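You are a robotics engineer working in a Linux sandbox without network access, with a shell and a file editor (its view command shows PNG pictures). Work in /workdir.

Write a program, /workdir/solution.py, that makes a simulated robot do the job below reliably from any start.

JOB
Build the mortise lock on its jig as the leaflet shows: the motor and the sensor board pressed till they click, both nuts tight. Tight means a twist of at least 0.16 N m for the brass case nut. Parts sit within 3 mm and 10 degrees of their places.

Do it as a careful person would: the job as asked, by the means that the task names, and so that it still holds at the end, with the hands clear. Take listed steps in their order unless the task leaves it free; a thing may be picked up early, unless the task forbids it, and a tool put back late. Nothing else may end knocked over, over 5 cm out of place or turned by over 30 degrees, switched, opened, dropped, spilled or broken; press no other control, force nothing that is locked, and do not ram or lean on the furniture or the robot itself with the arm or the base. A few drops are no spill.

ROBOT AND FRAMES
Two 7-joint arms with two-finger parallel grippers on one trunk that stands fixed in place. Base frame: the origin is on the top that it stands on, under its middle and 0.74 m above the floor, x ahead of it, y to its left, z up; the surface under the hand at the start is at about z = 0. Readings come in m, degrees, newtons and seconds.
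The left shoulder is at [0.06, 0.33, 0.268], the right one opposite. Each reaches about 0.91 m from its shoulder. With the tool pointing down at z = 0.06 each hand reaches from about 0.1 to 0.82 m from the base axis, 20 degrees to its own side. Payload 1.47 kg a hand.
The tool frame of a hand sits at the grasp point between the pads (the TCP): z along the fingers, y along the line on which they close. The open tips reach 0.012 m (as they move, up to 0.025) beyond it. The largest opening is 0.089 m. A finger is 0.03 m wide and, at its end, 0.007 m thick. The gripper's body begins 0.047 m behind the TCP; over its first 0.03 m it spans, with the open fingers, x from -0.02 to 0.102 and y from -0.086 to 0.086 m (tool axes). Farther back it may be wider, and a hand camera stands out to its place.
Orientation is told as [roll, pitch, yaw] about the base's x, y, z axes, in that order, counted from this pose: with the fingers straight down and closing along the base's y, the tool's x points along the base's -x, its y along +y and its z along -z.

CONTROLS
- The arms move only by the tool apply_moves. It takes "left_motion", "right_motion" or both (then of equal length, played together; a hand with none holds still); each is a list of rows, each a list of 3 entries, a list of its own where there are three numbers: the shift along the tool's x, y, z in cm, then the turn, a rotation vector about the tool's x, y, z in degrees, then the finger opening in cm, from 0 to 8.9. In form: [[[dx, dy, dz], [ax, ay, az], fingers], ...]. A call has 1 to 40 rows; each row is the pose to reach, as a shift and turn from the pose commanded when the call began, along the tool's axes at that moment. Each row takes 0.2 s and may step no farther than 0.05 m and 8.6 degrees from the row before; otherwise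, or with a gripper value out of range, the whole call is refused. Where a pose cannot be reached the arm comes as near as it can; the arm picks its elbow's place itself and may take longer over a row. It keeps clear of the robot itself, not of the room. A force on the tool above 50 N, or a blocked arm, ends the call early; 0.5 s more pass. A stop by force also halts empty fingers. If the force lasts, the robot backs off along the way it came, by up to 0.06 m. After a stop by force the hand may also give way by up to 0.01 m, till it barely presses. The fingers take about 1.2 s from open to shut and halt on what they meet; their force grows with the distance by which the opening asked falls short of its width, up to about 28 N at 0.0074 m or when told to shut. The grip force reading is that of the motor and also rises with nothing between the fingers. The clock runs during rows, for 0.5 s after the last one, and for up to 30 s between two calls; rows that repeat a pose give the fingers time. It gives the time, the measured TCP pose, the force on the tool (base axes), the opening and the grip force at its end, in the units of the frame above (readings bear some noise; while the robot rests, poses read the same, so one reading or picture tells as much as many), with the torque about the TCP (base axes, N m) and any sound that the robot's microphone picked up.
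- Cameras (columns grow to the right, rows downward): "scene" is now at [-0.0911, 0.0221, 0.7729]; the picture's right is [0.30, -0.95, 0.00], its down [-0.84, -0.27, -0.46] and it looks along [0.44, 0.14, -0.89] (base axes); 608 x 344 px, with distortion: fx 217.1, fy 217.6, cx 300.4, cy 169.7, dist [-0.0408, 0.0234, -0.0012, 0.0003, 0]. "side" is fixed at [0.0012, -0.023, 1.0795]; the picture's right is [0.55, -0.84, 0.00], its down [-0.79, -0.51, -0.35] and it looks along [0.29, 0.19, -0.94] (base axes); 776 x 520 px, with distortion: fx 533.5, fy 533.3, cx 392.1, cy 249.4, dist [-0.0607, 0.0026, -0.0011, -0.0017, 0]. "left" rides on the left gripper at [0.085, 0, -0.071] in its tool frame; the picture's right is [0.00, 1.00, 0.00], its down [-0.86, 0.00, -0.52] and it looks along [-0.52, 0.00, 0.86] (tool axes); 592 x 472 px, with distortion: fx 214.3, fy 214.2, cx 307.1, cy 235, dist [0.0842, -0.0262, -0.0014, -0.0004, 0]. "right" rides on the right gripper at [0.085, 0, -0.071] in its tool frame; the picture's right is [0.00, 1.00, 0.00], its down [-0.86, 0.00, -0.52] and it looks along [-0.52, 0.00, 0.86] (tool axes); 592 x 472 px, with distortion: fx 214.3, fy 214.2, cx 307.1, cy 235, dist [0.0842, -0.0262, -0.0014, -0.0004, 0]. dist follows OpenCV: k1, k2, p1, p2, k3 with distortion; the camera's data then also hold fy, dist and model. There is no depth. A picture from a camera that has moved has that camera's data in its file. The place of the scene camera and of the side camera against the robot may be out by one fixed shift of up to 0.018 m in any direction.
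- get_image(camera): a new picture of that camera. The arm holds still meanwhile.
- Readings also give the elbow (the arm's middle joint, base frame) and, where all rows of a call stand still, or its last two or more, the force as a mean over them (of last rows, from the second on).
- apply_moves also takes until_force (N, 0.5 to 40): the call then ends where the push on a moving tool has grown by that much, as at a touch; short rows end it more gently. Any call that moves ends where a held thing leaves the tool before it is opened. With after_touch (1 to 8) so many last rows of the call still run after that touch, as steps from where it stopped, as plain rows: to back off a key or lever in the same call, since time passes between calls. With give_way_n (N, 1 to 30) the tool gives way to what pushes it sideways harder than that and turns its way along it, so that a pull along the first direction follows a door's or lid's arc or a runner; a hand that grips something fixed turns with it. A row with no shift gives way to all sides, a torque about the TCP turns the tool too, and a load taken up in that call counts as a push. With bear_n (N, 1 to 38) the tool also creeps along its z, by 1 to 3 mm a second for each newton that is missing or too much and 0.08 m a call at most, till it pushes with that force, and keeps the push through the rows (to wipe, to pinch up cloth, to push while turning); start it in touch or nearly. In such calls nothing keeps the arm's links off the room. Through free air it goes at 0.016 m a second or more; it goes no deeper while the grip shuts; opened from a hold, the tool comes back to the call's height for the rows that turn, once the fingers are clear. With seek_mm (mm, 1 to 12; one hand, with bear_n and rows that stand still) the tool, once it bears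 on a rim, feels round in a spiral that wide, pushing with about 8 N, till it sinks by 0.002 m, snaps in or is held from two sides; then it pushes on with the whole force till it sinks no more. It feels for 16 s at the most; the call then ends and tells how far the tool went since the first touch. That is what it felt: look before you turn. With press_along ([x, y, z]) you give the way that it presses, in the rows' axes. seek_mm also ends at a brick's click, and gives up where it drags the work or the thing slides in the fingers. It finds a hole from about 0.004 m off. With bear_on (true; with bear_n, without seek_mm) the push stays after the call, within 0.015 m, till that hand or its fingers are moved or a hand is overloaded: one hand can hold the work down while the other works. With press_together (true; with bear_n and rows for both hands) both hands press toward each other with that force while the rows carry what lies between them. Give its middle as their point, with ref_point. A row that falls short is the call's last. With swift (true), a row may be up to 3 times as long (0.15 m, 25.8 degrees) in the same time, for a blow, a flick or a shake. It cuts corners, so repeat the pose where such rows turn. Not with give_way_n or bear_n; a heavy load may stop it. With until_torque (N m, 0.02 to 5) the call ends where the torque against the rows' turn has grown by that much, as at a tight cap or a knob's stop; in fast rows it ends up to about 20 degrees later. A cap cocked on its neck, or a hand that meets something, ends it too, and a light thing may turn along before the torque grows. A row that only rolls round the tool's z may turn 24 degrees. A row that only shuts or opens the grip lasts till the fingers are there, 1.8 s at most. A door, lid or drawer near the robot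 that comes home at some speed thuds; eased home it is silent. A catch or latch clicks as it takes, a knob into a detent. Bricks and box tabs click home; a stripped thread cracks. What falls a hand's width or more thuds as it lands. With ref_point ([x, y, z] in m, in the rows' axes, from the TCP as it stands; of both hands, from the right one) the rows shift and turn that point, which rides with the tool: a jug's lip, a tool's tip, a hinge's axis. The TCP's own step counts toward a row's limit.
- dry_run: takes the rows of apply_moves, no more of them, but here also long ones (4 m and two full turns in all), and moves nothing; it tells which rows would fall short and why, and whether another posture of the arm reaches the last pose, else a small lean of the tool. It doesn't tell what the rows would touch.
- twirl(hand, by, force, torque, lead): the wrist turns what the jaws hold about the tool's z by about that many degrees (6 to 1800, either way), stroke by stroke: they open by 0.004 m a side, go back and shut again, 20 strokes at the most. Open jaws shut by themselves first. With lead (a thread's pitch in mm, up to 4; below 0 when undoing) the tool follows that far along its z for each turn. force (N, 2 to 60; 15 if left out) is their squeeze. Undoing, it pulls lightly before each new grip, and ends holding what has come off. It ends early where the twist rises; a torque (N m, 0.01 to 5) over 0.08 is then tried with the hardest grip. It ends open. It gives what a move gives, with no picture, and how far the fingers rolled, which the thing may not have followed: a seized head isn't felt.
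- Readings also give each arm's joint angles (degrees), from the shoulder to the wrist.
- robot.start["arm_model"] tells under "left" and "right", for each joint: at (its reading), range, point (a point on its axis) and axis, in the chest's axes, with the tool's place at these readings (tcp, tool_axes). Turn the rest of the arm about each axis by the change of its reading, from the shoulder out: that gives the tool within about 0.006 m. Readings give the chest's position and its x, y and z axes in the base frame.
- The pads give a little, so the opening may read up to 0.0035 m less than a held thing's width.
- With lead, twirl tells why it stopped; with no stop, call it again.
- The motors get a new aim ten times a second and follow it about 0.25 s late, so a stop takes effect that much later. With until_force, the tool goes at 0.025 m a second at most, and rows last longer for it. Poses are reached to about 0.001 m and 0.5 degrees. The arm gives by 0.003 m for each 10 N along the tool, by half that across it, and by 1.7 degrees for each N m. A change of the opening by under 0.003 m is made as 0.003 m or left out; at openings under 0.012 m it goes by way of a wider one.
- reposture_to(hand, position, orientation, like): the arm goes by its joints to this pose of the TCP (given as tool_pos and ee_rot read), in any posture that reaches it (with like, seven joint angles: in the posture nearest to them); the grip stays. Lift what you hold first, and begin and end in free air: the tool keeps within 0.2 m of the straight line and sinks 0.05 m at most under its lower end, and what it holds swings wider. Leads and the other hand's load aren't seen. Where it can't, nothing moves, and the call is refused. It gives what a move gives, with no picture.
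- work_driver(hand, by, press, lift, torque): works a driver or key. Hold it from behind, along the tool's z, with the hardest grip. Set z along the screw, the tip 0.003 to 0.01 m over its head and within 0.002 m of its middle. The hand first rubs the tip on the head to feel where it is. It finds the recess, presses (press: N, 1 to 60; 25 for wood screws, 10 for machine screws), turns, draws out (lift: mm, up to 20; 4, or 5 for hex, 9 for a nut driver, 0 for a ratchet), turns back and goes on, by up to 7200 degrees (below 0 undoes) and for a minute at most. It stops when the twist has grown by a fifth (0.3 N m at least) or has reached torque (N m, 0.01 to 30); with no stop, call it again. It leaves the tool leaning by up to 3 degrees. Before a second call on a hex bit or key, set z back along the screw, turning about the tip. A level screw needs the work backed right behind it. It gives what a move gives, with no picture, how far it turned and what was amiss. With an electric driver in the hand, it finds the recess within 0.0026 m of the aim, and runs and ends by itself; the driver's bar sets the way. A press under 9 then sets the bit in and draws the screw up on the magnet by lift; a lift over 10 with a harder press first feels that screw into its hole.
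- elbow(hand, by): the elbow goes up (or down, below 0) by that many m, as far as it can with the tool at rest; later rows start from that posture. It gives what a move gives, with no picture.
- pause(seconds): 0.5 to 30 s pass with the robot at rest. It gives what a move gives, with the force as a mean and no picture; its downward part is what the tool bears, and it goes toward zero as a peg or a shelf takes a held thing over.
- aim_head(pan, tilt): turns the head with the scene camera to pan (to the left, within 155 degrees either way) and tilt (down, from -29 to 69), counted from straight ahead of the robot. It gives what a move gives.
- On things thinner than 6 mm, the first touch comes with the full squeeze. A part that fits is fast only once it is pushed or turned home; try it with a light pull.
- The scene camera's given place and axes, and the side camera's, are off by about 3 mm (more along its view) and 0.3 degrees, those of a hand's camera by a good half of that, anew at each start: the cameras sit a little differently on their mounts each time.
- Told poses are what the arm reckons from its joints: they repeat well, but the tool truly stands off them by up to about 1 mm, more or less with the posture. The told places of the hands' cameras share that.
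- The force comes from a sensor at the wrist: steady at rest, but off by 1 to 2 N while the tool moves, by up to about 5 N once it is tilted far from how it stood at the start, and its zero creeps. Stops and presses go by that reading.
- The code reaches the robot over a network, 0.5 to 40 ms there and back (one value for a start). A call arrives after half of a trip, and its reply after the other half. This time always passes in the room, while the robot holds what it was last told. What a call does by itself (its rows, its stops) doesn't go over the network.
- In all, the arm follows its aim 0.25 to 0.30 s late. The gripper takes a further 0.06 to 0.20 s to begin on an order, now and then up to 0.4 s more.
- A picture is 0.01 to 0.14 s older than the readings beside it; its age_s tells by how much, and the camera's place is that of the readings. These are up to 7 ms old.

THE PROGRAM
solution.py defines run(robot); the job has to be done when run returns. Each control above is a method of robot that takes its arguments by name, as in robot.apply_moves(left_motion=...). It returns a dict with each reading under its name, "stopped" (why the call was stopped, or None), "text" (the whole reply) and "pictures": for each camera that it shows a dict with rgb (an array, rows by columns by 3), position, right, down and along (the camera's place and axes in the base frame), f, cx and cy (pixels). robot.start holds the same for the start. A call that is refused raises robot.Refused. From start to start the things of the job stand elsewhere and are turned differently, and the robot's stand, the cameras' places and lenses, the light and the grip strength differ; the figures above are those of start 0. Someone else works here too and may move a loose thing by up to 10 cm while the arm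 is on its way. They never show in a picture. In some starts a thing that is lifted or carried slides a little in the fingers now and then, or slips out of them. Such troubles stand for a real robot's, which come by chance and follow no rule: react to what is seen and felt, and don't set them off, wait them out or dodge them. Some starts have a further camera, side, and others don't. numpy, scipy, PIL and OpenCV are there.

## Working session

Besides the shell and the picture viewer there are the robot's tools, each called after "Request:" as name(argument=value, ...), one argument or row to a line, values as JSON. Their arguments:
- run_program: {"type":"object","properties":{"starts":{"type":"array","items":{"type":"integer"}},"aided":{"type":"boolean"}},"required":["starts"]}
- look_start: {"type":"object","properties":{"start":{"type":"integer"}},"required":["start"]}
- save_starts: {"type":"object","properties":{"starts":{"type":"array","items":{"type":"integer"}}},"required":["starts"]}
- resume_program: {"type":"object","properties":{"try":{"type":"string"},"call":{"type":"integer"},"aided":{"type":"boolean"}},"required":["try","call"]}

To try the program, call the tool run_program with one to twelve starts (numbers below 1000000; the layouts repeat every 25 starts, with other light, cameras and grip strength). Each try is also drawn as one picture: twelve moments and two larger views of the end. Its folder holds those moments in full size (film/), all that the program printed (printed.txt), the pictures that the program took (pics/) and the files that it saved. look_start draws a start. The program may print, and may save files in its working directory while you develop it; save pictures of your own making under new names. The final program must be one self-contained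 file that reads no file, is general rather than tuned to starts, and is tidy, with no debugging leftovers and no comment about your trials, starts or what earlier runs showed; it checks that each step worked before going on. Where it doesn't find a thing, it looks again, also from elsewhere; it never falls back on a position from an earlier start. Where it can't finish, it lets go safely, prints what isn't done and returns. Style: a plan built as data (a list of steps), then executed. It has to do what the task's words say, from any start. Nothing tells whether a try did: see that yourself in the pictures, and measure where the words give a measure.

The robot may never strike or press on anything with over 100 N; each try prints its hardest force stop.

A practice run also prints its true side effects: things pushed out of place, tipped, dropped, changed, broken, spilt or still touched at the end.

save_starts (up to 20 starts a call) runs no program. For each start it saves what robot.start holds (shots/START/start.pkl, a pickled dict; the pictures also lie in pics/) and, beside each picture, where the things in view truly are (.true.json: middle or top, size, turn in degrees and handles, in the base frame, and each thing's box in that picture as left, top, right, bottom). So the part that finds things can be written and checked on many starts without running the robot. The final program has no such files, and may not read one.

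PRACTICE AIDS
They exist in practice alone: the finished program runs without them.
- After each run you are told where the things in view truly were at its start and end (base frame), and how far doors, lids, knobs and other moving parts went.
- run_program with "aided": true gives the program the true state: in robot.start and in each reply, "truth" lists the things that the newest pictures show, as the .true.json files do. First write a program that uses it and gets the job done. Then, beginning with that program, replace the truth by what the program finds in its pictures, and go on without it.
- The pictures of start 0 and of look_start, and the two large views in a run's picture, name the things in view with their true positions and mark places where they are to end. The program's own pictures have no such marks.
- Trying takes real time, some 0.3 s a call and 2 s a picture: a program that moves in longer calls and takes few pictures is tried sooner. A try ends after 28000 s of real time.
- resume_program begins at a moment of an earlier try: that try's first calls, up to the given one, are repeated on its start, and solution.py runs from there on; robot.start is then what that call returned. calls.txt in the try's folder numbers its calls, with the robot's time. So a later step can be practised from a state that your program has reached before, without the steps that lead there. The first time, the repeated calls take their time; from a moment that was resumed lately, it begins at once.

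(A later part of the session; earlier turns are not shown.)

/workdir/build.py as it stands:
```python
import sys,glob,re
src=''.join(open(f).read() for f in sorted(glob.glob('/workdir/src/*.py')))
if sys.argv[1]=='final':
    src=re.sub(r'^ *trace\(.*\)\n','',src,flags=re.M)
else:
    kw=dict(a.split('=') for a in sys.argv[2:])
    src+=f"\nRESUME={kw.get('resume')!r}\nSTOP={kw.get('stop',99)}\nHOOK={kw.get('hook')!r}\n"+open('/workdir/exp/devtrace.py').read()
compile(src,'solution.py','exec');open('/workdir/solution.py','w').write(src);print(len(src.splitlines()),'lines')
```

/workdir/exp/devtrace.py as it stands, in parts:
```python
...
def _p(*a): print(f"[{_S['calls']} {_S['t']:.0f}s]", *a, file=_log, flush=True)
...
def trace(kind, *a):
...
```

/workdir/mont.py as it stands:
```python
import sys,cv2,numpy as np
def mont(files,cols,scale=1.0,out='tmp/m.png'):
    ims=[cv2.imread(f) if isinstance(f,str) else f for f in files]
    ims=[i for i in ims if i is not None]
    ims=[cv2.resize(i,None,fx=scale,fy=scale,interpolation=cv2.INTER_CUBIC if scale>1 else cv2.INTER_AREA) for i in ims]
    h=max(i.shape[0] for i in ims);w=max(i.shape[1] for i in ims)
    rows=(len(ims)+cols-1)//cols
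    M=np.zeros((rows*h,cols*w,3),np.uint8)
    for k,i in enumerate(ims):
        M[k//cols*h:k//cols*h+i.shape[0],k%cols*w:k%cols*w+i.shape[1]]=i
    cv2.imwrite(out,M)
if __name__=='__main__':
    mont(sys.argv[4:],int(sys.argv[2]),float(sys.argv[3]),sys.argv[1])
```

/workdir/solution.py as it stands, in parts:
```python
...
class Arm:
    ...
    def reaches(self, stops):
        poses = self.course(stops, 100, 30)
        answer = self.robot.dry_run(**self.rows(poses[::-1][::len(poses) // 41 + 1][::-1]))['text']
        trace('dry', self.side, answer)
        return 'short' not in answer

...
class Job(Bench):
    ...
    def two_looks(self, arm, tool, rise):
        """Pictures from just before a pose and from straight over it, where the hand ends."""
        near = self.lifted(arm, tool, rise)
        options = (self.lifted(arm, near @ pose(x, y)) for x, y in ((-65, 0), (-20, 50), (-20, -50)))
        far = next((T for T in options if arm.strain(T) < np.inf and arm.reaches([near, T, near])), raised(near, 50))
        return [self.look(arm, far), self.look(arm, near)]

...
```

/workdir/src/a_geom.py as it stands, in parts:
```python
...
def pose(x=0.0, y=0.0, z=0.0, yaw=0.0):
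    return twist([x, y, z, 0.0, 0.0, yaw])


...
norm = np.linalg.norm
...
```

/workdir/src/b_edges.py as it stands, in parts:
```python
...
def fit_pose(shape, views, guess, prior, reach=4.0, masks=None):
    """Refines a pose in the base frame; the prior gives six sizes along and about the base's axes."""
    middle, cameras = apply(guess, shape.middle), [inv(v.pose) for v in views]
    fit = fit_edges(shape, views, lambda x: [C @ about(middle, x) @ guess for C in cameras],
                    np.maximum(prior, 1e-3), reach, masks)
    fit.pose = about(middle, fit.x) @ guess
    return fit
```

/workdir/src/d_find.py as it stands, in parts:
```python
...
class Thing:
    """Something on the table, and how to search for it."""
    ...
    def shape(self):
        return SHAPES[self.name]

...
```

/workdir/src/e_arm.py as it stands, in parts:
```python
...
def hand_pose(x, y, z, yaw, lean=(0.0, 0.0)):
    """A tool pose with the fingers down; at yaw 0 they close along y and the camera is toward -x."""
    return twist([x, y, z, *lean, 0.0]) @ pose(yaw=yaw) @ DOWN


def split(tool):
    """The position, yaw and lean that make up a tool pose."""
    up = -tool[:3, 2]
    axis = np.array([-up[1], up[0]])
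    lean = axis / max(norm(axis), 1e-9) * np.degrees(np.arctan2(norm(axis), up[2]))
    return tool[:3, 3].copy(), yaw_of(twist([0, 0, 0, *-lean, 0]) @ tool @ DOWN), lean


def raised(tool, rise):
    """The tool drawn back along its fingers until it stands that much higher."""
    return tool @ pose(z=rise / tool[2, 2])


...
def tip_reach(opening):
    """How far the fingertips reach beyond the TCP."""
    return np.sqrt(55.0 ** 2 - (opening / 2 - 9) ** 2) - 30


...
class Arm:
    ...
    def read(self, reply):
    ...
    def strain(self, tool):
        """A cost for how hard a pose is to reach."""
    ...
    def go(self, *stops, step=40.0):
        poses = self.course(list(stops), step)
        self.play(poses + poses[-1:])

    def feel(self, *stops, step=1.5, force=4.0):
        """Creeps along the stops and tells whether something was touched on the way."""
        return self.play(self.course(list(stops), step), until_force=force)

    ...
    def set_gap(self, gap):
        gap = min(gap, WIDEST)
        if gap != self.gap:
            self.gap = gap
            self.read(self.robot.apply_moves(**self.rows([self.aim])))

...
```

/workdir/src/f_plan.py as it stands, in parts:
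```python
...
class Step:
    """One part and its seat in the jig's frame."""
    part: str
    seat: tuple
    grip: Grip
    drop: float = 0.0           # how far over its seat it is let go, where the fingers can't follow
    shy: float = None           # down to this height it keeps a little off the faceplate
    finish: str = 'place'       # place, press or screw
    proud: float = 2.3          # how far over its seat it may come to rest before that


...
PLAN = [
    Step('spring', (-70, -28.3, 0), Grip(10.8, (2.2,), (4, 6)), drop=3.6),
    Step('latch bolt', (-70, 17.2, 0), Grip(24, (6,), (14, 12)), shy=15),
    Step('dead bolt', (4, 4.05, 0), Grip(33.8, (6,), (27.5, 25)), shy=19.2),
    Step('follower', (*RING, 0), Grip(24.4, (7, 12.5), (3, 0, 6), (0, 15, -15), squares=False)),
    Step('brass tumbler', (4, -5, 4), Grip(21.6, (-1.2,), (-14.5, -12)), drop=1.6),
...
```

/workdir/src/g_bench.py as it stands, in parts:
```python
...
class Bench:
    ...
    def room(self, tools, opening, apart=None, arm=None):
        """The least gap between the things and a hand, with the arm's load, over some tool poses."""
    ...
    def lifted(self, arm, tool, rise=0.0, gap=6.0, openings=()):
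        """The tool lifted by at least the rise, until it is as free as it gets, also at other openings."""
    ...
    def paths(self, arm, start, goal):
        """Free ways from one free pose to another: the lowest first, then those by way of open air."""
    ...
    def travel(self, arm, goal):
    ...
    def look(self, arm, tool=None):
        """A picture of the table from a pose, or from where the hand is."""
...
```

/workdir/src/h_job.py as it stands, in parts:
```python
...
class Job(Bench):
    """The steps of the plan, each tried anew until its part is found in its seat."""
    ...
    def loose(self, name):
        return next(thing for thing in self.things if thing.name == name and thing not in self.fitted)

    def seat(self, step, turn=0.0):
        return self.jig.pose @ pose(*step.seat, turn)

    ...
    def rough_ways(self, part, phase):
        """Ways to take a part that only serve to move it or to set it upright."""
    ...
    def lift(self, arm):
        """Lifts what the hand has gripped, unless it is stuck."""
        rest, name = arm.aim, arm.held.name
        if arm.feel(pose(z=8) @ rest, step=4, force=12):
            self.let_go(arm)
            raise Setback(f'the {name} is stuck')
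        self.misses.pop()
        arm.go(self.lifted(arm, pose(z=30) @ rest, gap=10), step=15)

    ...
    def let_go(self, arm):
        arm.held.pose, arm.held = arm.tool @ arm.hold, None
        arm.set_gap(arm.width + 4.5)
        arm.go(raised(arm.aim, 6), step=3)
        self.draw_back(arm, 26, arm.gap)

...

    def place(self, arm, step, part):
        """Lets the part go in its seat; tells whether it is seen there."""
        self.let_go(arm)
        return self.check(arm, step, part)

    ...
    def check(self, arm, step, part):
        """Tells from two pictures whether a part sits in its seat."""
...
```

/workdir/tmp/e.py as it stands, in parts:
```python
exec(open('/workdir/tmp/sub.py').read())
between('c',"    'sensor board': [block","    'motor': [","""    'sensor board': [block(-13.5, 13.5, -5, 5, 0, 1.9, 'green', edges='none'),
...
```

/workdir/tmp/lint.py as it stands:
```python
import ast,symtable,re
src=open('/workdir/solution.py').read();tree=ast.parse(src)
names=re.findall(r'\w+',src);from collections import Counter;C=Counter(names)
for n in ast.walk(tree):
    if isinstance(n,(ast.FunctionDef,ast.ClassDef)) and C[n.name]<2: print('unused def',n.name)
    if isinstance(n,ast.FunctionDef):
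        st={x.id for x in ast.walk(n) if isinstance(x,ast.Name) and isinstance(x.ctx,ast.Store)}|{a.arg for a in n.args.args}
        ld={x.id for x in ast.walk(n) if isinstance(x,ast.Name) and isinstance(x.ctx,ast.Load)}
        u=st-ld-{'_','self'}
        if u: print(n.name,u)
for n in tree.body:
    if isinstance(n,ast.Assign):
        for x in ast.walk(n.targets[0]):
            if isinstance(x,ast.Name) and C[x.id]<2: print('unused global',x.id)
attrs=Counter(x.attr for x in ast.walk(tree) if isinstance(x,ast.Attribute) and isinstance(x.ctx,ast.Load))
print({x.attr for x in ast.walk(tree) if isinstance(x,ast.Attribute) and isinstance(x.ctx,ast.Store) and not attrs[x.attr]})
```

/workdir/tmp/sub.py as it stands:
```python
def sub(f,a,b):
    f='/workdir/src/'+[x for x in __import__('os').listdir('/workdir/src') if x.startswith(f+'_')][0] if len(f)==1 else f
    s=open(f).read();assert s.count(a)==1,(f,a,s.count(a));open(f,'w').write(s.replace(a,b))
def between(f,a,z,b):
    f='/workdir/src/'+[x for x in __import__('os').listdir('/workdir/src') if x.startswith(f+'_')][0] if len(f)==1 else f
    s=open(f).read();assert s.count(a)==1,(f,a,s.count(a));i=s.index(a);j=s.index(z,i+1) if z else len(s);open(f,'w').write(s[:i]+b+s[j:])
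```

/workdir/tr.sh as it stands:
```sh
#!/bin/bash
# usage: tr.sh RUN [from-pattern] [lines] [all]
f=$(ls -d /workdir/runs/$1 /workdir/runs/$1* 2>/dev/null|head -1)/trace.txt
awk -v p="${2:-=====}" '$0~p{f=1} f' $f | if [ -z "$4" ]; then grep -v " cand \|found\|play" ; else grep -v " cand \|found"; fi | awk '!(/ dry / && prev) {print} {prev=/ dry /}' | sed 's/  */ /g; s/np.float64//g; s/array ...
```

Request:
resume_program(
  try="047_start70",
  call=203,
  aided=true,
)

```text
start 70: the program ran to its end; ended at 290 s after 42 calls; force stops 0; side effects: none; picture: runs/054_start70/film.png
truly, at the start (base frame, m): brass latch bolt middle [0.381, 0.253, 0.009], turned 92.0 degrees; red bolt spring middle [0.151, 0.424, 0.006], turned 68.0 degrees; bronze follower middle [0.128, 0.051, 0.01], turned -57.0 degrees; steel dead bolt middle [0.148, 0.228, 0.009], turned -164.0 degrees; brass tumbler plate middle [0.326, 0.394, 0.018], turned -73.0 degrees; blue tumbler plate middle [0.311, 0.443, 0.018], turned -73.0 degrees; copper tumbler plate middle [0.296, 0.493, 0.018], turned -73.0 degrees; large white gear middle [0.345, 0.147, 0.008], turned -152.0 degrees; small black gear middle [0.126, -0.134, 0.008], turned 112.0 degrees; yellow spacer sleeve middle [0.401, 0.53, 0.01], turned -18.0 degrees; yellow spacer sleeve middle [0.442, 0.702, 0.01], turned -75.0 degrees; mortise case cover middle [0.394, -0.188, 0.014], turned 119.0 degrees; square handle bar middle [0.277, 0.617, 0.04], turned -73.0 degrees; brass case nut middle [0.207, -0.084, 0.009], turned -160.0 degrees; brass case nut middle [0.268, -0.032, 0.009], turned 61.0 degrees; worm drive motor middle [0.116, 0.126, 0.008], turned -110.0 degrees
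truly, at the end (base frame, m): brass latch bolt middle [0.381, 0.253, 0.009], turned 92.0 degrees; red bolt spring middle [0.226, 0.24, 0.021], turned -90.0 degrees; bronze follower middle [0.128, 0.051, 0.01], turned -57.0 degrees; steel dead bolt middle [0.148, 0.228, 0.009], turned -164.0 degrees; brass tumbler plate middle [0.326, 0.394, 0.018], turned -73.0 degrees; blue tumbler plate middle [0.311, 0.443, 0.018], turned -73.0 degrees; copper tumbler plate middle [0.296, 0.493, 0.018], turned -73.0 degrees; large white gear middle [0.345, 0.147, 0.008], turned -152.0 degrees; small black gear middle [0.126, -0.134, 0.008], turned 112.0 degrees; yellow spacer sleeve middle [0.401, 0.53, 0.01], turned -18.0 degrees; yellow spacer sleeve middle [0.442, 0.702, 0.01], turned -75.0 degrees; mortise case cover middle [0.394, -0.188, 0.014], turned 119.0 degrees; square handle bar middle [0.277, 0.617, 0.04], turned -73.0 degrees; brass case nut middle [0.207, -0.084, 0.009], turned -160.0 degrees; brass case nut middle [0.268, -0.032, 0.009], turned 61.0 degrees; worm drive motor middle [0.116, 0.126, 0.008], turned -110.0 degrees
```

```bash
cd /workdir && cat $(ls -d runs/*_start70 | tail -1)/trace.txt | cut -c1-220
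```

```text
[210 253s] before [(18, 1.03, 0.77), (41, 1.19, 0.79), (18, -0.05, 0.72), (38, 0.8, 0.73), (17, 0.47, 0.76), (43, -0.52, 0.81)]
[212 255s]   play right 3   [228.7  239.4   80.5    0.2    0.22] miss [ 0.31 -0.22 -0.27 -0.  ] F [-0.1 -0.1 -0.1] w 50.3
[214 258s]   play right 6 {'until_force': 4.0}  [228.7  239.8   57.7    0.2    0.14] miss [ 0.31  0.18  0.53 -0.  ] F [-0.1 -0.3 -0.2] w 0.0
[215 261s]   play right 8 {'until_force': 2} stopped in row 8 (right hand): the force on the tool changed by as much as was asked; the  [228.8  239.7   49.7    0.2    0.14] miss [ 0.21  0.08 -2.47 -0.  ] F [ 0.  -0.1  0.
[215 261s] touch -0.5280355209472987 [ 0.  -0.1  0.1] 30
[216 262s] held 30
[217 264s]   play right 9   [228.8  239.4   52.8    0.2    0.14] miss [ 0.21 -0.22  0.43 -0.  ] F [ 0.   0.  -0.2] w 0.0
[218 266s]   play right 5   [229.2  240.1   80.5    0.2    0.45] miss [-0.2   0.48 -0.27 -0.  ] F [-0.2 -0.2 -0.2] w 0.0
[225 267s] after [(30, -0.08, 0.68), (30, -0.08, 0.74), (30, -0.06, 0.76), (30, -0.01, 0.75), (30, 0.02, 0.74), (30, 0.0, 0.71)]
[227 269s]   play right 2   [229.1  240.2   80.3    0.2    0.45] miss [-0.1   0.58 -0.07 -0.  ] F [-0.1 -0.1 -0.2] w 50.3
[229 272s]   play right 6 {'until_force': 4.0}  [229.5 239.7  58.2   0.2   0.1] miss [-0.49  0.08  0.03 -0.  ] F [ 0.1 -0.1 -0.2] w 0.0
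[230 275s]   play right 8 {'until_force': 2} stopped in row 8 (right hand): the force on the tool changed by as much as was asked; the  [228.9 239.5  49.7   0.2   0.1] miss [ 0.11 -0.12 -2.47 -0.  ] F [ 0.2 -0.1  0.3] w 
[230 275s] touch -0.5280355209472987 [ 0.2 -0.1  0.3] 31
[231 276s] held 32
[232 278s]   play right 8   [229.  239.7  53.    0.2   0. ] miss [ 0.01  0.08  0.23 -0.  ] F [ 0.3  0.2 -0.4] w 0.0
[233 279s]   play right 5   [228.5 239.4  80.3   0.2   0.1] miss [ 0.51 -0.22 -0.07 -0.  ] F [ 0.2 -0.2 -0.3] w 0.0
[240 281s] after [(30, -0.03, 0.85), (30, 0.08, 0.81), (30, 0.09, 0.81), (30, 0.05, 0.79), (30, 0.09, 0.81), (30, 0.03, 0.8)]
[242 283s]   play right 5   [229.  238.9 109.9   0.2   0. ] miss [-0.14 -0.67  0.35 -0.  ] F [ 0.2 -0.1 -0.2] w 49.6
[244 289s]   play right 26   [ 329.6 -399.8  249.2  165.     0.3] miss [-0.44 -0.09  0.8  -0.  ] F [-0.3  0.  -0.2] w 49.6
[245 290s] end cpu 3 mem 168
```

```bash
cd /workdir && cp -r src tmp/src_047 && cat > tmp/e5.py <<'EOF'
exec(open('/workdir/tmp/sub.py').read())
between('h', "    def place(self, arm, step, part):", "        self.let_go(arm)\n        over = arm.aim", '''    def crown(self, arm, step, part):
        """The pose, about where the hand is, in which its shut fingers touch the top of a seated part."""
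        (x, y, _), yaw, _ = split(arm.aim)
        return hand_pose(x, y, self.seat(step)[2, 3] + part.shape.high[2] + tip_reach(0), yaw)

    def rocks(self, arm, part):
        """Tells from a run of pictures whether a part is still moving."""
        places = [fit_pose(part.shape, [self.look(arm)], part.pose, [1, 1, 0, 0, 0, 2], 5).x[:2] for _ in range(6)]
        trace('note', 'rocking', np.ptp(places, axis=0))
        return np.ptp(places, axis=0).max() > 0.7

    def place(self, arm, step, part):
        """Lets the part go in its seat, and stills it with a touch if it rocks; tells whether it is seen there."""
        top, touches = self.crown(arm, step, part), 0
        self.let_go(arm)
        while (seated := self.check(arm, step, part)) and step.rolls and touches < 3 and self.rocks(arm, part):
            print(f'The {part.name} rocks in its seat.')
            self.travel(arm, raised(top, 30))
            arm.set_gap(0)
            arm.feel(raised(top, 8), step=4) or arm.feel(raised(top, -3))
            arm.go(raised(top, 3), step=0.5)
            touches += 1
        return seated

    def press(self, arm, step, part):
        """Presses on the part with the shut fingers, harder and harder, until it clicks."""
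        top = self.crown(arm, step, part)
''')
sub('f', "    shy: float = None  ", "    rolls: bool = False         # whether that fall may set it rocking\n    shy: float = None  ")
sub('f', "drop=3.6),", "drop=3.6, rolls=True),")
EOF
python tmp/e5.py && sed -n '/def crown/,/def screw/p' src/h_job.py && ls runs/047_start70/state_0* | head -5 && python build.py dev stop=1 resume=/workdir/runs/047_start70/state_0142.pkl; sed -n 1,30p exp/devtrace.py
```

```text
    def crown(self, arm, step, part):
        """The pose, about where the hand is, in which its shut fingers touch the top of a seated part."""
        (x, y, _), yaw, _ = split(arm.aim)
        return hand_pose(x, y, self.seat(step)[2, 3] + part.shape.high[2] + tip_reach(0), yaw)

    def rocks(self, arm, part):
        """Tells from a run of pictures whether a part is still moving."""
        places = [fit_pose(part.shape, [self.look(arm)], part.pose, [1, 1, 0, 0, 0, 2], 5).x[:2] for _ in range(6)]
        trace('note', 'rocking', np.ptp(places, axis=0))
        return np.ptp(places, axis=0).max() > 0.7

    def place(self, arm, step, part):
        """Lets the part go in its seat, and stills it with a touch if it rocks; tells whether it is seen there."""
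        top, touches = self.crown(arm, step, part), 0
        self.let_go(arm)
        while (seated := self.check(arm, step, part)) and step.rolls and touches < 3 and self.rocks(arm, part):
            print(f'The {part.name} rocks in its seat.')
            self.travel(arm, raised(top, 30))
            arm.set_gap(0)
            arm.feel(raised(top, 8), step=4) or arm.feel(raised(top, -3))
            arm.go(raised(top, 3), step=0.5)
            touches += 1
        return seated

    def press(self, arm, step, part):
        """Presses on the part with the shut fingers, harder and harder, until it clicks."""
        top = self.crown(arm, step, part)
        self.let_go(arm)
        over = arm.aim
        arm.set_gap(0)
        for _ in range(3):
            if 'snap' not in arm.heard:
                arm.feel(raised(top, 8), step=4) or arm.feel(raised(top, -3))
                trace('note', 'press touch', arm.tool[2, 3] - top[2, 3], arm.force)
                while 'snap' not in arm.heard and arm.force[2] < 46 and arm.aim[2, 3] > top[2, 3] - 22:
                    arm.push(np.clip((48 - arm.force[2]) / 3.3, 0.5, 3))
                    if arm.reply['stopped']:
                        break
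                trace('note', 'pressed', arm.tool[2, 3] - top[2, 3], arm.force, arm.heard)
                arm.go(raised(top, 6), over, step=4)
        if 'snap' not in arm.heard:
            raise Setback(f'the {part.name} does not click')
        return True

    def screw(self, arm, step, part):
runs/047_start70/state_0090.pkl
runs/047_start70/state_0117.pkl
runs/047_start70/state_0142.pkl
runs/047_start70/state_0203.pkl
runs/047_start70/state_0238.pkl
2227 lines


# ---- development only
import time as _time, pickle as _pickle, os as _os
np.set_printoptions(precision=2, suppress=True, linewidth=220)
_log = open('trace.txt', 'w'); _S = dict(calls=0, pics=0, crops=[], step='survey', truth={}, n=0, t=0)
_NAME={'brass latch bolt':'latch bolt','red bolt spring':'spring','bronze follower':'follower','steel dead bolt':'dead bolt','brass tumbler plate':'brass tumbler','blue tumbler plate':'blue tumbler','copper tumbler plate':'copper tumbler','large white gear':'white gear','small black gear':'black gear','yellow spacer sleeve':'sleeve','mortise case cover':'cover','square handle bar':'bar','brass case nut':'nut','worm drive motor':'motor','bolt sensor board':'sensor board'}
class _Robot:
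    def __init__(s, r): s._r = r; s.start = r.start; s.Refused = r.Refused
    def __getattr__(s, k):
        f = getattr(s._r, k)
        def call(**kw):
            d = f(**kw); _S['calls'] += 1
            if 't' in d: _S['t'] = d['t']
            if d.get('truth'): _S['truth'] = d['truth']
            extra = {a: b for a, b in d.items() if a not in s.start and a not in ('truth',) and 'mean force' not in a and 'stopped in row' not in a and 'joints allow' not in a and 'out of reach' not in a}
            if extra and k not in ('get_image', 'dry_run'): _p('   extra', k, str(extra)[:300])
            return d
        return call
def _p(*a): print(f"[{_S['calls']} {_S['t']:.0f}s]", *a, file=_log, flush=True)
def _u(T): u = untwist(T); return np.r_[u[:3], tilt_of(T), yaw_of(T)]
def _h(T): p, y, l = split(T); return np.r_[p, y, norm(l)]
def _crop(view, shape, T, text, size=260, pad=14):
    C = inv(view.pose) @ T; s = Sites(view, shape, C, 2.0, spacing=3.0); uv = view.project(apply(C, shape.points))
    x0, y0 = np.clip(uv.min(0) - pad, 0, [view.width - 8, view.height - 8]).astype(int); x1, y1 = np.clip(uv.max(0) + pad, [x0 + 8, y0 + 8], [view.width, view.height]).astype(int)
    k = size / max(x1 - x0, y1 - y0); im = cv2.resize(view.rgb[y0:y1, x0:x1, ::-1].astype(np.uint8), None, fx=k, fy=k, interpolation=cv2.INTER_CUBIC)
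    for p in s.uv:
        q = (p - [x0, y0] + 0.5) * k - 0.5; cv2.circle(im, (int(q[0] * 16), int(q[1] * 16)), 10, (255, 0, 255), -1, cv2.LINE_AA, 4)
    out = np.zeros((size + 2, size + 2, 3), np.uint8); out[:im.shape[0], :im.shape[1]] = im
    cv2.putText(out, f'{view.index} {text}', (3, 12), 0, 0.4, (0, 255, 255), 1, cv2.LINE_AA); _S['crops'].append(out)
```

```bash
cd /workdir && cat > tmp/hook70.py <<'EOF'
def hook(job):
    arm = job.working; step = PLAN[0]; part = next(iter(job.fitted)); T = job.fitted.pop(part)
    def tilt():
        s = [t for t in _S['truth'] if 'spring' in t['name']]
        return s[0]['tilt'] if s else None
    job.robot.pause(seconds=WAIT)
    job.travel(arm, hand_pose(230.2, 240.1, 76, -0.2))
    job.let_go = lambda arm: None
    _p('placed', job.place(arm, step, part))
    out = []
    for i in range(8):
        job.look(arm); out.append(tilt())
    _p('after', out)
    del job.let_go
    job.fitted[part] = T
WAIT = 0.5
EOF
python build.py dev stop=1 resume=/workdir/runs/047_start70/state_0203.pkl hook=/workdir/tmp/hook70.py
```

```text
2227 lines
```

Request:
resume_program(
  try="047_start70",
  call=203,
  aided=true,
)

```text
start 70: the program ran to its end; ended at 282 s after 48 calls; force stops 0; side effects: none; picture: runs/055_start70/film.png
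truly, at the start (base frame, m): brass latch bolt middle [0.381, 0.253, 0.009], turned 92.0 degrees; red bolt spring middle [0.151, 0.424, 0.006], turned 68.0 degrees; bronze follower middle [0.128, 0.051, 0.01], turned -57.0 degrees; steel dead bolt middle [0.148, 0.228, 0.009], turned -164.0 degrees; brass tumbler plate middle [0.326, 0.394, 0.018], turned -73.0 degrees; blue tumbler plate middle [0.311, 0.443, 0.018], turned -73.0 degrees; copper tumbler plate middle [0.296, 0.493, 0.018], turned -73.0 degrees; large white gear middle [0.345, 0.147, 0.008], turned -152.0 degrees; small black gear middle [0.126, -0.134, 0.008], turned 112.0 degrees; yellow spacer sleeve middle [0.401, 0.53, 0.01], turned -18.0 degrees; yellow spacer sleeve middle [0.442, 0.702, 0.01], turned -75.0 degrees; mortise case cover middle [0.394, -0.188, 0.014], turned 119.0 degrees; square handle bar middle [0.277, 0.617, 0.04], turned -73.0 degrees; brass case nut middle [0.207, -0.084, 0.009], turned -160.0 degrees; brass case nut middle [0.268, -0.032, 0.009], turned 61.0 degrees; worm drive motor middle [0.116, 0.126, 0.008], turned -110.0 degrees
truly, at the end (base frame, m): brass latch bolt middle [0.381, 0.253, 0.009], turned 92.0 degrees; red bolt spring middle [0.226, 0.24, 0.021], turned -90.0 degrees; bronze follower middle [0.128, 0.051, 0.01], turned -57.0 degrees; steel dead bolt middle [0.148, 0.228, 0.009], turned -164.0 degrees; brass tumbler plate middle [0.326, 0.394, 0.018], turned -73.0 degrees; blue tumbler plate middle [0.311, 0.443, 0.018], turned -73.0 degrees; copper tumbler plate middle [0.296, 0.493, 0.018], turned -73.0 degrees; large white gear middle [0.345, 0.147, 0.008], turned -152.0 degrees; small black gear middle [0.126, -0.134, 0.008], turned 112.0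 degrees; yellow spacer sleeve middle [0.401, 0.53, 0.01], turned -18.0 degrees; yellow spacer sleeve middle [0.442, 0.702, 0.01], turned -75.0 degrees; mortise case cover middle [0.394, -0.188, 0.014], turned 119.0 degrees; square handle bar middle [0.277, 0.617, 0.04], turned -73.0 degrees; brass case nut middle [0.207, -0.084, 0.009], turned -160.0 degrees; brass case nut middle [0.268, -0.032, 0.009], turned 61.0 degrees; worm drive motor middle [0.116, 0.126, 0.008], turned -110.0 degrees
The spring rocks in its seat.
```

```bash
cd /workdir && d=$(ls -d runs/*_start70 | tail -1); cat $d/printed.txt; grep -v "play" $d/trace.txt | cut -c1-200; grep "until_force" $d/trace.txt | cut -c1-60,140-260; W=200 ./tr.sh 047_start41 "===== 9 black gear 0" 80
```

```text
The spring rocks in its seat.
[212 257s] check spring m 0.66 [-0.88 -0.69  1.5  -0.4   0.9  -0.11] err [-1.65 -0.6   1.    0.14 40.  ]
[218 257s] note rocking [0.12 2.33]
[232 272s] check spring m 0.76 [-0.06  0.78 -0.11  0.09 -0.09 -0.24] err [-0.22 -0.32 -0.61  0.01 30.  ]
[238 272s] note rocking [0.08 0.08]
[238 272s] placed True
[246 272s] after [30, 30, 30, 30, 30, 30, 30, 30]
[251 282s] end cpu 3 mem 170
[222 262s]   play right 6 {'until_force': 4.0}  [230.2 239.8
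[223 264s]   play right 8 {'until_force': 4.0}  [230.1 240.7
[462 500s] ===== 9 black gear 0 cpu 64
[463 500s] way left cost 4.40 open 33.8 [ 80.09 15.33 29.58 -165. 30. ] [ 80.09 15.33 59.58 -165. 30. ]
[465 507s] ===== 9 black gear 1 cpu 70
[472 515s] examined black gear [72.73 13.29 8. ] worth 0.66 m 0.69 s 1.09 c 0.73 sh 1.92 su 1.00 [ 74.59 14.14 -0.11 0.36 144.62] err [ -0.38 -0.82 -0.11 -153.38 0. ] TRUE [(([75., 15., 8.]), 0)] next
[473 515s] way left cost 4.25 open 33.9 [ 94.12 23.09 28.41 -155.38 15. ] [ 94.12 23.09 58.41 -155.38 15. ]
[475 527s] ===== 9 black gear 2 cpu 81
[481 532s] examined black gear [74.62 14.18 8. ] worth 0.64 m 0.67 s 1.09 c 0.72 sh 1.94 su 0.98 [74.01 14.27 -0.13 1.25 33.77] err [-0.9 -0.88 -0.13 95.77 0. ] TRUE [(([75., 15., 8.]), 0)] next [0.4,
[482 532s] way left cost 1.80 open 18.0 [ 452.09 540.22 80.77 -174.5 0. ] [ 452.09 540.22 110.77 -174.5 0. ]
[490 544s] see bar m 0.65 c 0.51 [452.16 540.05 8. 0. 94.57] d [-0. -0. -0. 0. -0. 0.01] err [ -0.84 -0.95 -0. -177.43 0. ]
[493 549s] gripped 7.9 of 8 [ 0.2 0.2 -0.1] 25.6
[494 549s] held m 0.29 n 79 [ 0.04 0.08 0. -0. -0. 0.92] err [ 0.22 0.74 0. 177.38 0. ]
[497 551s] way left cost -1.46 open 0.0 [108.73 -29.15 55.87 75.08 46.05] [108.73 -29.15 85.87 75.08 46.05]
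[510 612s] ===== 9 black gear 3 cpu 134
[514 620s] examined black gear [74.1 14.12 8. ] worth 0.70 m 0.75 s 1.07 c 0.74 sh 1.75 su 0.98 [ 77.04 46.11 -0.19 1.31 124.95] err [ -0.81 -0.78 -0.19 170.95 0. ] TRUE [(([78., 47., 8.]), 0)] next [
[515 620s] way left cost 2.70 open 33.8 [ 82.07 49.63 28.61 -145.05 15. ] [ 82.07 49.63 58.61 -145.05 15. ]
[517 636s] ===== 9 black gear 4 cpu 150
[523 641s] examined black gear [77.19 46.22 8. ] worth 0.69 m 0.70 s 1.13 c 0.79 sh 1.91 su 0.98 [ 77.2 46.21 -0.39 0.4 -18.31] err [-0.79 -0.74 -0.4 27.69 0. ] TRUE [(([78., 47., 8.]), 0)] next [0.39
[524 641s] dry left hand would fall short: row 5, 6 (row 5: the arm would meet the robot's body; short by 0.016 m and 0.0 degrees; another posture of the arm reaches the last pose)
[526 641s] way left cost 3.10 open 33.9 [ 87.73 42.76 28.41 161.69 15. ] [ 87.73 42.76 58.41 161.69 15. ]
[528 653s] ===== 9 black gear 5 cpu 161
[534 658s] examined black gear [77.21 46.26 8. ] worth 0.71 m 0.71 s 1.13 c 0.78 sh 1.92 su 0.99 [ 77.28 46.03 -0.18 1. -23.6 ] err [-0.67 -0.84 -0.18 22.4 0. ] TRUE [(([78., 47., 8.]), 0)] next [0.37
[535 658s] way left cost 1.80 open 18.0 [ 452.51 539.96 81.67 -176.12 0. ] [ 452.51 539.96 111.67 -176.12 0. ]
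[543 672s] see bar m 0.71 c 0.48 [452.5 539.82 8.9 0. 94.32] d [-0. 0. -0. 0. -0. -0.03] err [ -0.5 -0.18 0.9 -179.68 0. ]
[546 676s] gripped 7.9 of 8 [-0.5 0.2 0.2] 25.8
[547 676s] held m 0.30 n 79 [ 0. 0.01 -0. 0. 0. 0.21] err [ -0.43 -0.19 0.9 -179.81 1. ]
[550 678s] way left cost -2.00 open 0.0 [ 99.9 -4.36 56.51 -140.18 45.42] [ 99.9 -4.36 86.51 -140.18 45.42]
[561 734s] ===== 9 black gear 6 cpu 233
[567 738s] vacant 387 taken 0.00
[569 741s] laid early 1.2 [418.05 608.42 1.2 0.22 89.89] hand [ 418.2 608.3 73.6 -179.9 0.22]
[577 753s] examined black gear [77.33 46.16 8. ] worth 0.60 m 0.67 s 1.03 c 0.81 sh 1.62 su 0.99 [117.83 83.03 0.28 1.84 -32.12] err [-0.04 -0.75 0.27 5.88 0. ] TRUE [(([118., 84., 8.]), 0)] next [0.3
[578 753s] way left cost 4.52 open 23.8 [116.62 89.1 35.96 102.88 0. ] [319.44 113.08 50.96 74.92 0. ]
[580 761s] ===== 9 black gear 7 cpu 240
[590 770s] examined black gear [117.96 83.25 8. ] worth 0.60 m 0.67 s 1.12 c 0.77 sh 1.62 su 0.98 [117.94 83.13 -0.27 1.08 -51.04] err [ 0.06 -0.77 -0.28 -13.04 0. ] TRUE [(([118., 84., 8.]), 0)] next
[591 770s] way left cost 4.77 open 23.8 [115.91 77.63 35.96 68.96 0. ] [ 319.44 113.08 50.96 -105.08 0. ]
[600 784s] see black gear m 0.67 c 0.77 [118.14 83.04 -0. 0. -51.04] d [-0.01 -0.02 -0. -0. -0. 0. ] err [ 0.14 -0.96 -0. -13.04 0. ]
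[603 790s] gripped 13.2 of 13.8 [-0.6 0.2 -0.1] 25.6
[604 790s] held m 0.41 n 126 [ 0.02 0.05 0. 0. -0. -0. ] err [ -0.41 -0.05 0.02 -12.04 0. ]
[614 799s] jig m 0.68 [303.9 169.06 15.53 -0.28 0.34 -89.97]
[614 799s] held m 0.11 n 247 [-0.03 0. -0.03 0. -0.01 -0. ] err [ 0.63 0.44 0.02 -12.04 0. ]
[614 799s] slid? 0.11 -> 0.37 px 1.4 [-0.13 -0.02 -1.73 -0. 5.18 0. ]
[615 806s] lowered True [ -0.78 0.19 0.12 -0.09 0.07 -135.17] [-0.4 0.8 0.3]
[625 813s] check black gear m 0.62 [ 0.05 -0.13 2.07 -0.83 -2.31 0. ] err [ -0.08 0.34 2.06 125.05 0. ]
[625 813s] ===== 10 white gear 0 cpu 251
[626 813s] way left cost 2.45 open 23.8 [405.16 -64.4 35.96 135. 0. ] [290.03 123.83 50.96 165.03 0. ]
[635 822s] see white gear m 0.68 c 0.93 [407.51 -66.27 0. 0. -0. ] d [-0. -0. 0. 0. 0. -0.] err [-0.49 -0.27 0. 99. 0. ]
[638 828s] gripped 13.6 of 13.8 [-0.2 0.5 0.4] 26.1
[639 828s] held m 0.52 n 198 [ 0.03 0.12 0. 0. -0. 0. ] err [-0. 0.1 0. 99. 0. ]
[648 834s] jig m 0.67 [303.79 169.45 15.14 -0.24 0.2 -89.95]
[648 834s] held m 0.53 n 399 [-0.01 0.06 -0.01 0. 0.06 0. ] err [-0.48 -0.44 0.01 99. 0. ]
[648 834s] slid? 0.53 -> 0.56 px 0.5 [0.08 0.23 0.05 0. 1.4 0. ]
[649 841s] lowered True [ -0.12 -0.2 -0.29 0.02 -0.07 119.95] [-0.9 0. 0.1]
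[659 848s] check white gear m 0.61 [ 0.03 -0.88 -1.32 -1.24 0.54 -0. ] err [ -0.88 -0.67 -1.32 -19.95 0. ]
[659 848s] ===== 11 sleeve 0 cpu 254
[660 848s] way left cost 2.41 open 22.9 [ 359.1 548.75 34.94 -150. 0. ] [ 332.76 205.48 49.94 -179.95 0. ]
[669 859s] see sleeve m 0.83 c 0.65 [364.49 551.56 0. 0. 0. ] d [ 0. 0. 0. -0. 0. 0.] err [ -0.51 -0.44 0. 138. 0. ]
[672 864s] gripped 12.8 of 12.9 [-0.3 -0.1 -0.2] 26.2
[673 864s] held m 0.73 n 99 [ 0. 0.11 0. 0. -0. 0. ] err [ -0.61 -0.36 -0.01 138. 0. ]
[682 871s] jig m 0.62 [303.78 169.37 15.06 -0.12 0.24 -90. ]
[682 871s] held m 0.59 n 197 [-0. 0.06 0. 0. -0.02 0. ] err [ -1.12 0.05 -0. 137.8 0. ]
[682 871s] slid? 0.59 -> 0.66 px 0.4 [-0.07 0.22 0.05 0. -0.29 0. ]
[683 879s] lowered True [ 0.1 -0.3 0.1 0.03 0.1 59.8 ] [-0.5 0.2 0.3]
[693 886s] check sleeve m 0.79 [ 0.34 -0.19 0.23 -1.53 0.74 -0. ] err [-0.15 -0.1 0.23 77.99 0. ]
[693 886s] ===== 12 sleeve 0 cpu 260
[767 960s] examined sleeve [451.66 454.31 16. ] worth 0.51 m 0.85 s 1.05 c 0.67 sh 1.08 su 0.82 [452.56 454.11 8.7 0.16 -86.8 ] err [-0.47 0.11 0.7 -0.8 0. ] TRUE [(([339., 205., 25.]), 0), (([453., 4
[768 960s] way left cost 2.53 open 22.9 [452.53 454.11 46.64 63.2 0. ] [265.78 140.37 52.94 45. 0. ]
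[777 974s] see sleeve m 0.80 c 0.64 [452.49 454.24 8.7 0. -86.8 ] d [-0. 0. -0. 0. -0. 0.] err [-0.51 0.24 0.7 -0.8 0. ]
[780 979s] gripped 12.3 of 12.9 [-0.4 0. 0.2] 26.0
[781 979s] held m 0.57 n 93 [-0.03 0.08 -0. 0. 0. -0. ] err [-0.16 0.16 0.7 -0.8 0. ]
[790 985s] jig m 0.61 [303.81 169.55 14.8 -0.32 0.02 -90.14]
[790 985s] held m 0.60 n 182 [ 0.03 -0.01 0.03 -0. -0. 0. ] err [ 0.16 -0.01 0.47 -1. 0. ]
[790 985s] slid? 0.60 -> 0.65 px 0.6 [ 0. -0.06 0.47 -0. 2.18 0. ]
[791 993s] lowered True [ 0.09 0.6 0.47 -0.04 -0.22 -14.87] [-0.7 0.5 0.7]
[801 1000s] check sleeve m 0.76 [ 0.93 0.23 1.3 0.51 -0.14 0. ] err [-1.11 -1.26 1.3 14.86 0. ]
[801 1000s] ===== 13 cover 0 cpu 278
[805 1007s] way right cost 2.09 open 35.5 [ 337.84 -267.78 45.17 -169.18 0. ] [302.8 165.55 64.47 179.86 0. ]
[813 1012s] see cover m 0.69 c 0.95 [ 338.18 -264.09 0. 0. -79.26] d [-0. 0. 0. -0. -0. 0.] err [-1.16 -0.15 0.15 0.74 0. ]
[816 1017s] gripped 26.0 of 25.5 [-0.5 -1.6 0.5] 25.8
[817 1017s] held m 0.59 n 1824 [-0.06 0.56 -0. -0. -0. -0.44] err [-1.03 -0.7 0.15 0.04 0. ]
[827 1026s] jig m 0.63 [303.58 169.56 15.13 -0. -0.1 -89.58]
[827 1026s] held m 0.55 n 3593 [ 0.04 0.11 -0.49 -0. -0.27 0.03] err [-0.56 -1.01 0.84 0.71 0. ]
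```

```bash
cd /workdir && ls runs/047_start41/state_0[45]* && cat py.sh && cat > tmp/off.py <<'EOF'
exec(open('/workdir/dev.py').read().split('def draw')[0])
class Stub:
    Refused = KeyError
    start = pickle.load(open(sorted(glob.glob('/workdir/shots/*/start.pkl'))[0], 'rb'))
    def dry_run(s, **k): return {'text': 'ok'}
def load(path):
    st = pickle.load(open(path, 'rb')); job = Job(Stub())
    job.__dict__.update({k: v for k, v in st['job'].items() if k != 'robot'})
    job.fixed = [Thing(d['name'], pose=d['pose'], tall=d['tall']) for d in st['fixed']]
    order = []
    for d in st['things']:
        t = next(t for t in job.things if t.name == d['name'] and t not in order); order.append(t); t.__dict__.update({k: d[k] for k in ('pose', 'foot', 'last')})
    for arm, d in zip(job.arms, st['arms']): arm.__dict__.update({k: v for k, v in d.items() if k != 'robot'})
    job.fitted = {order[i]: T for i, T in st['fitted'].items()}; job.working = None if st['working'] is None else job.arms[st['working']]
    job.step = PLAN[st['index']]; job.part = job.loose(job.step.part)
    return job
def H(T): p, y, l = split(T); return np.r_[p, y, norm(l)]
EOF
cat > tmp/o1.py <<'EOF'
exec(open('/workdir/tmp/off.py').read())
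job = load('/workdir/runs/047_start41/state_0462.pkl'); part = job.part
print(part.pose[:3, 3], [w.cost for w in job.ways(job.step, part)])
ways = job.rough_ways(part, np.zeros(3))
for way in sorted(ways, key=lambda w: w.cost)[:10]:
    arm = way.arm; arm.gap = way.opening
    tool = part.pose @ way.tool
    near = job.lifted(arm, tool, 30)
    R = lambda T: round(float(job.room([T], arm.span, arm=arm)), 1)
    opts = [job.lifted(arm, near @ pose(x, y)) for x, y in ((-65, 0), (-20, 50), (-20, -50))] + [raised(near, 50)]
    print(arm.side, round(way.cost, 1), H(tool), 'near', R(near), 'far', [(R(T), round(float(arm.strain(T)), 1), len(list(job.paths(arm, arm.aim, T))), len(list(job.paths(arm, T, near)))) for T in opts])
EOF
python tmp/o1.py; grep -B3 -A3 "===== 9 black gear [1457]" runs/047_start41/trace.txt | cut -c1-170 | head -50
```

```text
runs/047_start41/state_0428.pkl
runs/047_start41/state_0462.pkl
runs/047_start41/state_0465.pkl
runs/047_start41/state_0475.pkl
runs/047_start41/state_0510.pkl
runs/047_start41/state_0517.pkl
runs/047_start41/state_0528.pkl
runs/047_start41/state_0561.pkl
runs/047_start41/state_0580.pkl
#!/bin/bash
cd /workdir && PYTHONPATH=$PYTHONPATH:/workdir exec python "$@"
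[72.73 13.29  0.  ] []
left 4.4 [  80.09   15.33   29.58 -165.     30.  ] near 19.1 far [(-12.6, 0.8, 0, 7), (10.1, 0.9, 14, 7), (9.8, 0.7, 14, 7), (48.8, 0.8, 14, 7)]
right 4.5 [  80.09   15.33   29.58 -165.     30.  ] near 19.1 far [(-12.6, 0.9, 0, 7), (10.1, 0.7, 14, 7), (9.8, 1.0, 14, 7), (48.8, 0.9, 14, 7)]
left 5.0 [  80.36   13.27   29.58 -180.     30.  ] near 18.3 far [(-14.6, 0.8, 0, 7), (6.9, 0.9, 14, 7), (13.7, 0.7, 14, 7), (46.9, 0.8, 14, 7)]
right 5.1 [  80.36   13.27   29.58 -180.     30.  ] near 18.3 far [(-14.6, 0.9, 0, 7), (6.9, 0.7, 14, 7), (13.7, 1.0, 14, 7), (46.9, 0.9, 14, 7)]
left 5.1 [  84.34   20.     29.58 -150.     30.  ] near 20.6 far [(-12.3, 0.8, 0, 7), (22.9, 0.9, 14, 7), (8.1, 0.7, 14, 7), (49.2, 0.7, 14, 7)]
right 5.2 [  84.34   20.     29.58 -150.     30.  ] near 20.6 far [(-12.3, 0.9, 0, 7), (22.9, 0.8, 14, 7), (8.1, 1.0, 14, 7), (49.2, 0.9, 14, 7)]
left 5.3 [  86.14   13.27   29.58 -180.     30.  ] near 20.7 far [(-8.9, 0.8, 0, 7), (8.1, 0.9, 14, 7), (18.3, 0.7, 14, 7), (82.8, 0.8, 14, 7)]
left 5.3 [  85.66   16.83   29.58 -165.     30.  ] near 20.7 far [(-7.0, 0.8, 0, 7), (15.4, 0.9, 14, 7), (10.9, 0.7, 14, 7), (54.6, 0.8, 14, 7)]
right 5.3 [  86.14   13.27   29.58 -180.     30.  ] near 20.7 far [(-8.9, 0.9, 0, 7), (8.1, 0.7, 14, 7), (18.3, 1.0, 14, 7), (82.8, 0.9, 14, 7)]
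right 5.4 [  85.66   16.83   29.58 -165.     30.  ] near 20.7 far [(-7.0, 0.9, 0, 7), (15.4, 0.8, 14, 7), (10.9, 1.0, 14, 7), (54.6, 0.9, 14, 7)]
[462 500s]   play left 9   [284.1   90.    79.4   -1.2    0.61] miss [-0.47 -0.3   0.37  0.09] F [ 0.   0.2 -0.2] w 0.0
[462 500s] ===== 9 black gear 0 cpu 64
[463 500s] way left cost 4.40 open 33.8 [  80.09   15.33   29.58 -165.     30.  ] [  80.09   15.33   59.58 -165.     30.  ]
[465 507s] ===== 9 black gear 1 cpu 70
[467 509s]   play left 5   [283.5   90.2  110.2   -1.2    0.61] miss [ 0.   -0.04 -0.54  0.06] F [ 0.2  0.3 -0.1] w 34.1
[470 514s]   play left 13   [137.7   58.8  101.9   92.4    0.22] miss [-0.28  0.64  0.1  -0.1 ] F [-0.2 -0.3  0. ] w 88.4
[472 515s]    cand black gear [0.84 0.68 0.96] [74.64 14.2  -0.  ]
--
[514 620s]    cand black gear [0.81 0.73 0.98] [77.25 46.13  0.  ]
[514 620s] examined black gear [74.1  14.12  8.  ] worth 0.70 m 0.75 s 1.07 c 0.74 sh 1.75 su 0.98 [ 77.04  46.11  -0.19   1.31 124.95] err [ -0.81  -0.78  -0.19 170.95  
[515 620s] way left cost 2.70 open 33.8 [  82.07   49.63   28.61 -145.05   15.  ] [  82.07   49.63   58.61 -145.05   15.  ]
[517 636s] ===== 9 black gear 4 cpu 150
[519 638s]   play left 5   [140.9  58.7 133.6  92.8   0. ] miss [ 0.66 -0.99 -1.27 -0.17] F [-0.2  0.   0.3] w 34.1
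[522 641s]   play left 3   [147.6  84.8 102.1  93.2   0.1] miss [ 0.16 -0.74 -0.1   0.27] F [-0.1  0.   0.3] w 88.0
[523 641s]    cand black gear [0.93 0.7  0.98] [77.36 46.15  0.  ]
--
[524 641s]   dry left hand would fall short: row 5, 6 (row 5: the arm would meet the robot's body; short by 0.016 m and 0.0 degrees; another posture of the arm reaches th
[525 641s]   dry left hand would fall short: row 5, 6 (row 5: the arm would meet the robot's body; short by 0.016 m and 0.0 degrees; another posture of the arm reaches th
[526 641s] way left cost 3.10 open 33.9 [ 87.73  42.76  28.41 161.69  15.  ] [ 87.73  42.76  58.41 161.69  15.  ]
[528 653s] ===== 9 black gear 5 cpu 161
[530 655s]   play left 5   [147.7  84.  132.7  93.2   0.1] miss [ 0.93 -0.57 -0.67  0.19] F [-0.5  0.1 -0.2] w 34.1
[533 658s]   play left 2   [147.    84.9  102.3   93.8    0.22] miss [ 0.06 -0.12 -0.3  -0.33] F [-0.3  0.2  0.1] w 88.4
[534 658s]    cand black gear [0.94 0.7  0.99] [77.41 46.11  0.  ]
--
[577 753s]    cand black gear [0.9  0.66 0.94] [118.1   83.27   0.  ]
[577 753s] examined black gear [77.33 46.16  8.  ] worth 0.60 m 0.67 s 1.03 c 0.81 sh 1.62 su 0.99 [117.83  83.03   0.28   1.84 -32.12] err [-0.04 -0.75  0.27  5.88  0.  
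[578 753s] way left cost 4.52 open 23.8 [116.62  89.1   35.96 102.88   0.  ] [319.44 113.08  50.96  74.92   0.  ]
[580 761s] ===== 9 black gear 7 cpu 240
[582 763s]   play left 5   [148.2   84.7  131.8    3.6    0.32] miss [-1.05 -0.33 -0.01 -0.1 ] F [-0.4  0.4 -0.4] w 24.0
[585 766s]   play left 3   [154.6  100.1  102.1   13.3    0.14] miss [-0.63 -0.43 -0.1  -0.08] F [-0.5 -0.2 -0.1] w 88.0
[588 769s]   play left 13   [118.4  83.1 101.8 103.3   0.1] miss [ 0.25 -0.39  0.2  -0.08] F [-0.4  0.1 -0.2] w 88.0
```

```bash
cd /workdir && cat > tmp/e6.py <<'EOF'
exec(open('/workdir/tmp/sub.py').read())
sub('h', """        far = next((T for T in options if arm.strain(T) < np.inf and arm.reaches([near, T, near])), raised(near, 50))
""", """        free = (T for T in options if arm.strain(T) < np.inf and self.room([T], arm.span, arm=arm) > 3)
        far = next((T for T in free if arm.reaches([near, T, near])), raised(near, 50))
""")
EOF
python tmp/e6.py && python build.py final && python tmp/lint.py; cp solution.py tmp/final_056.py; cp -r src tmp/src_056; diff <(cat tmp/final_036.py) solution.py | grep -c '^[<>]'; head -30 solution.py
```

```text
2085 lines
_candidates {'row'}
set()
58
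"""Builds the motor mortise lock on its jig.

PLAN lists the leaflet's steps: each part with its seat, its grips and how it is finished. The hand cameras survey the
table and are calibrated on the jig; things are found by their colours and measured by laying models on their edges.
For each step a hand looks closely, grips the part, feels it down into its seat, presses or screws it home where the
step says so, and checks the result. A part that has moved or slipped is searched for, and one that lies awkwardly is
laid out anew.
"""
import contextlib
import functools
import itertools
from dataclasses import dataclass

import cv2
import numpy as np
from scipy import ndimage
from scipy.spatial import ConvexHull, KDTree
from scipy.spatial.distance import cdist
from scipy.spatial.transform import Rotation


# ---------------------------------------------------------------- poses (mm, degrees)

def pose(x=0.0, y=0.0, z=0.0, yaw=0.0):
    return twist([x, y, z, 0.0, 0.0, yaw])


def twist(v):
    """The pose with shift v[:3] and rotation vector v[3:]."""
    T = np.eye(4)
```

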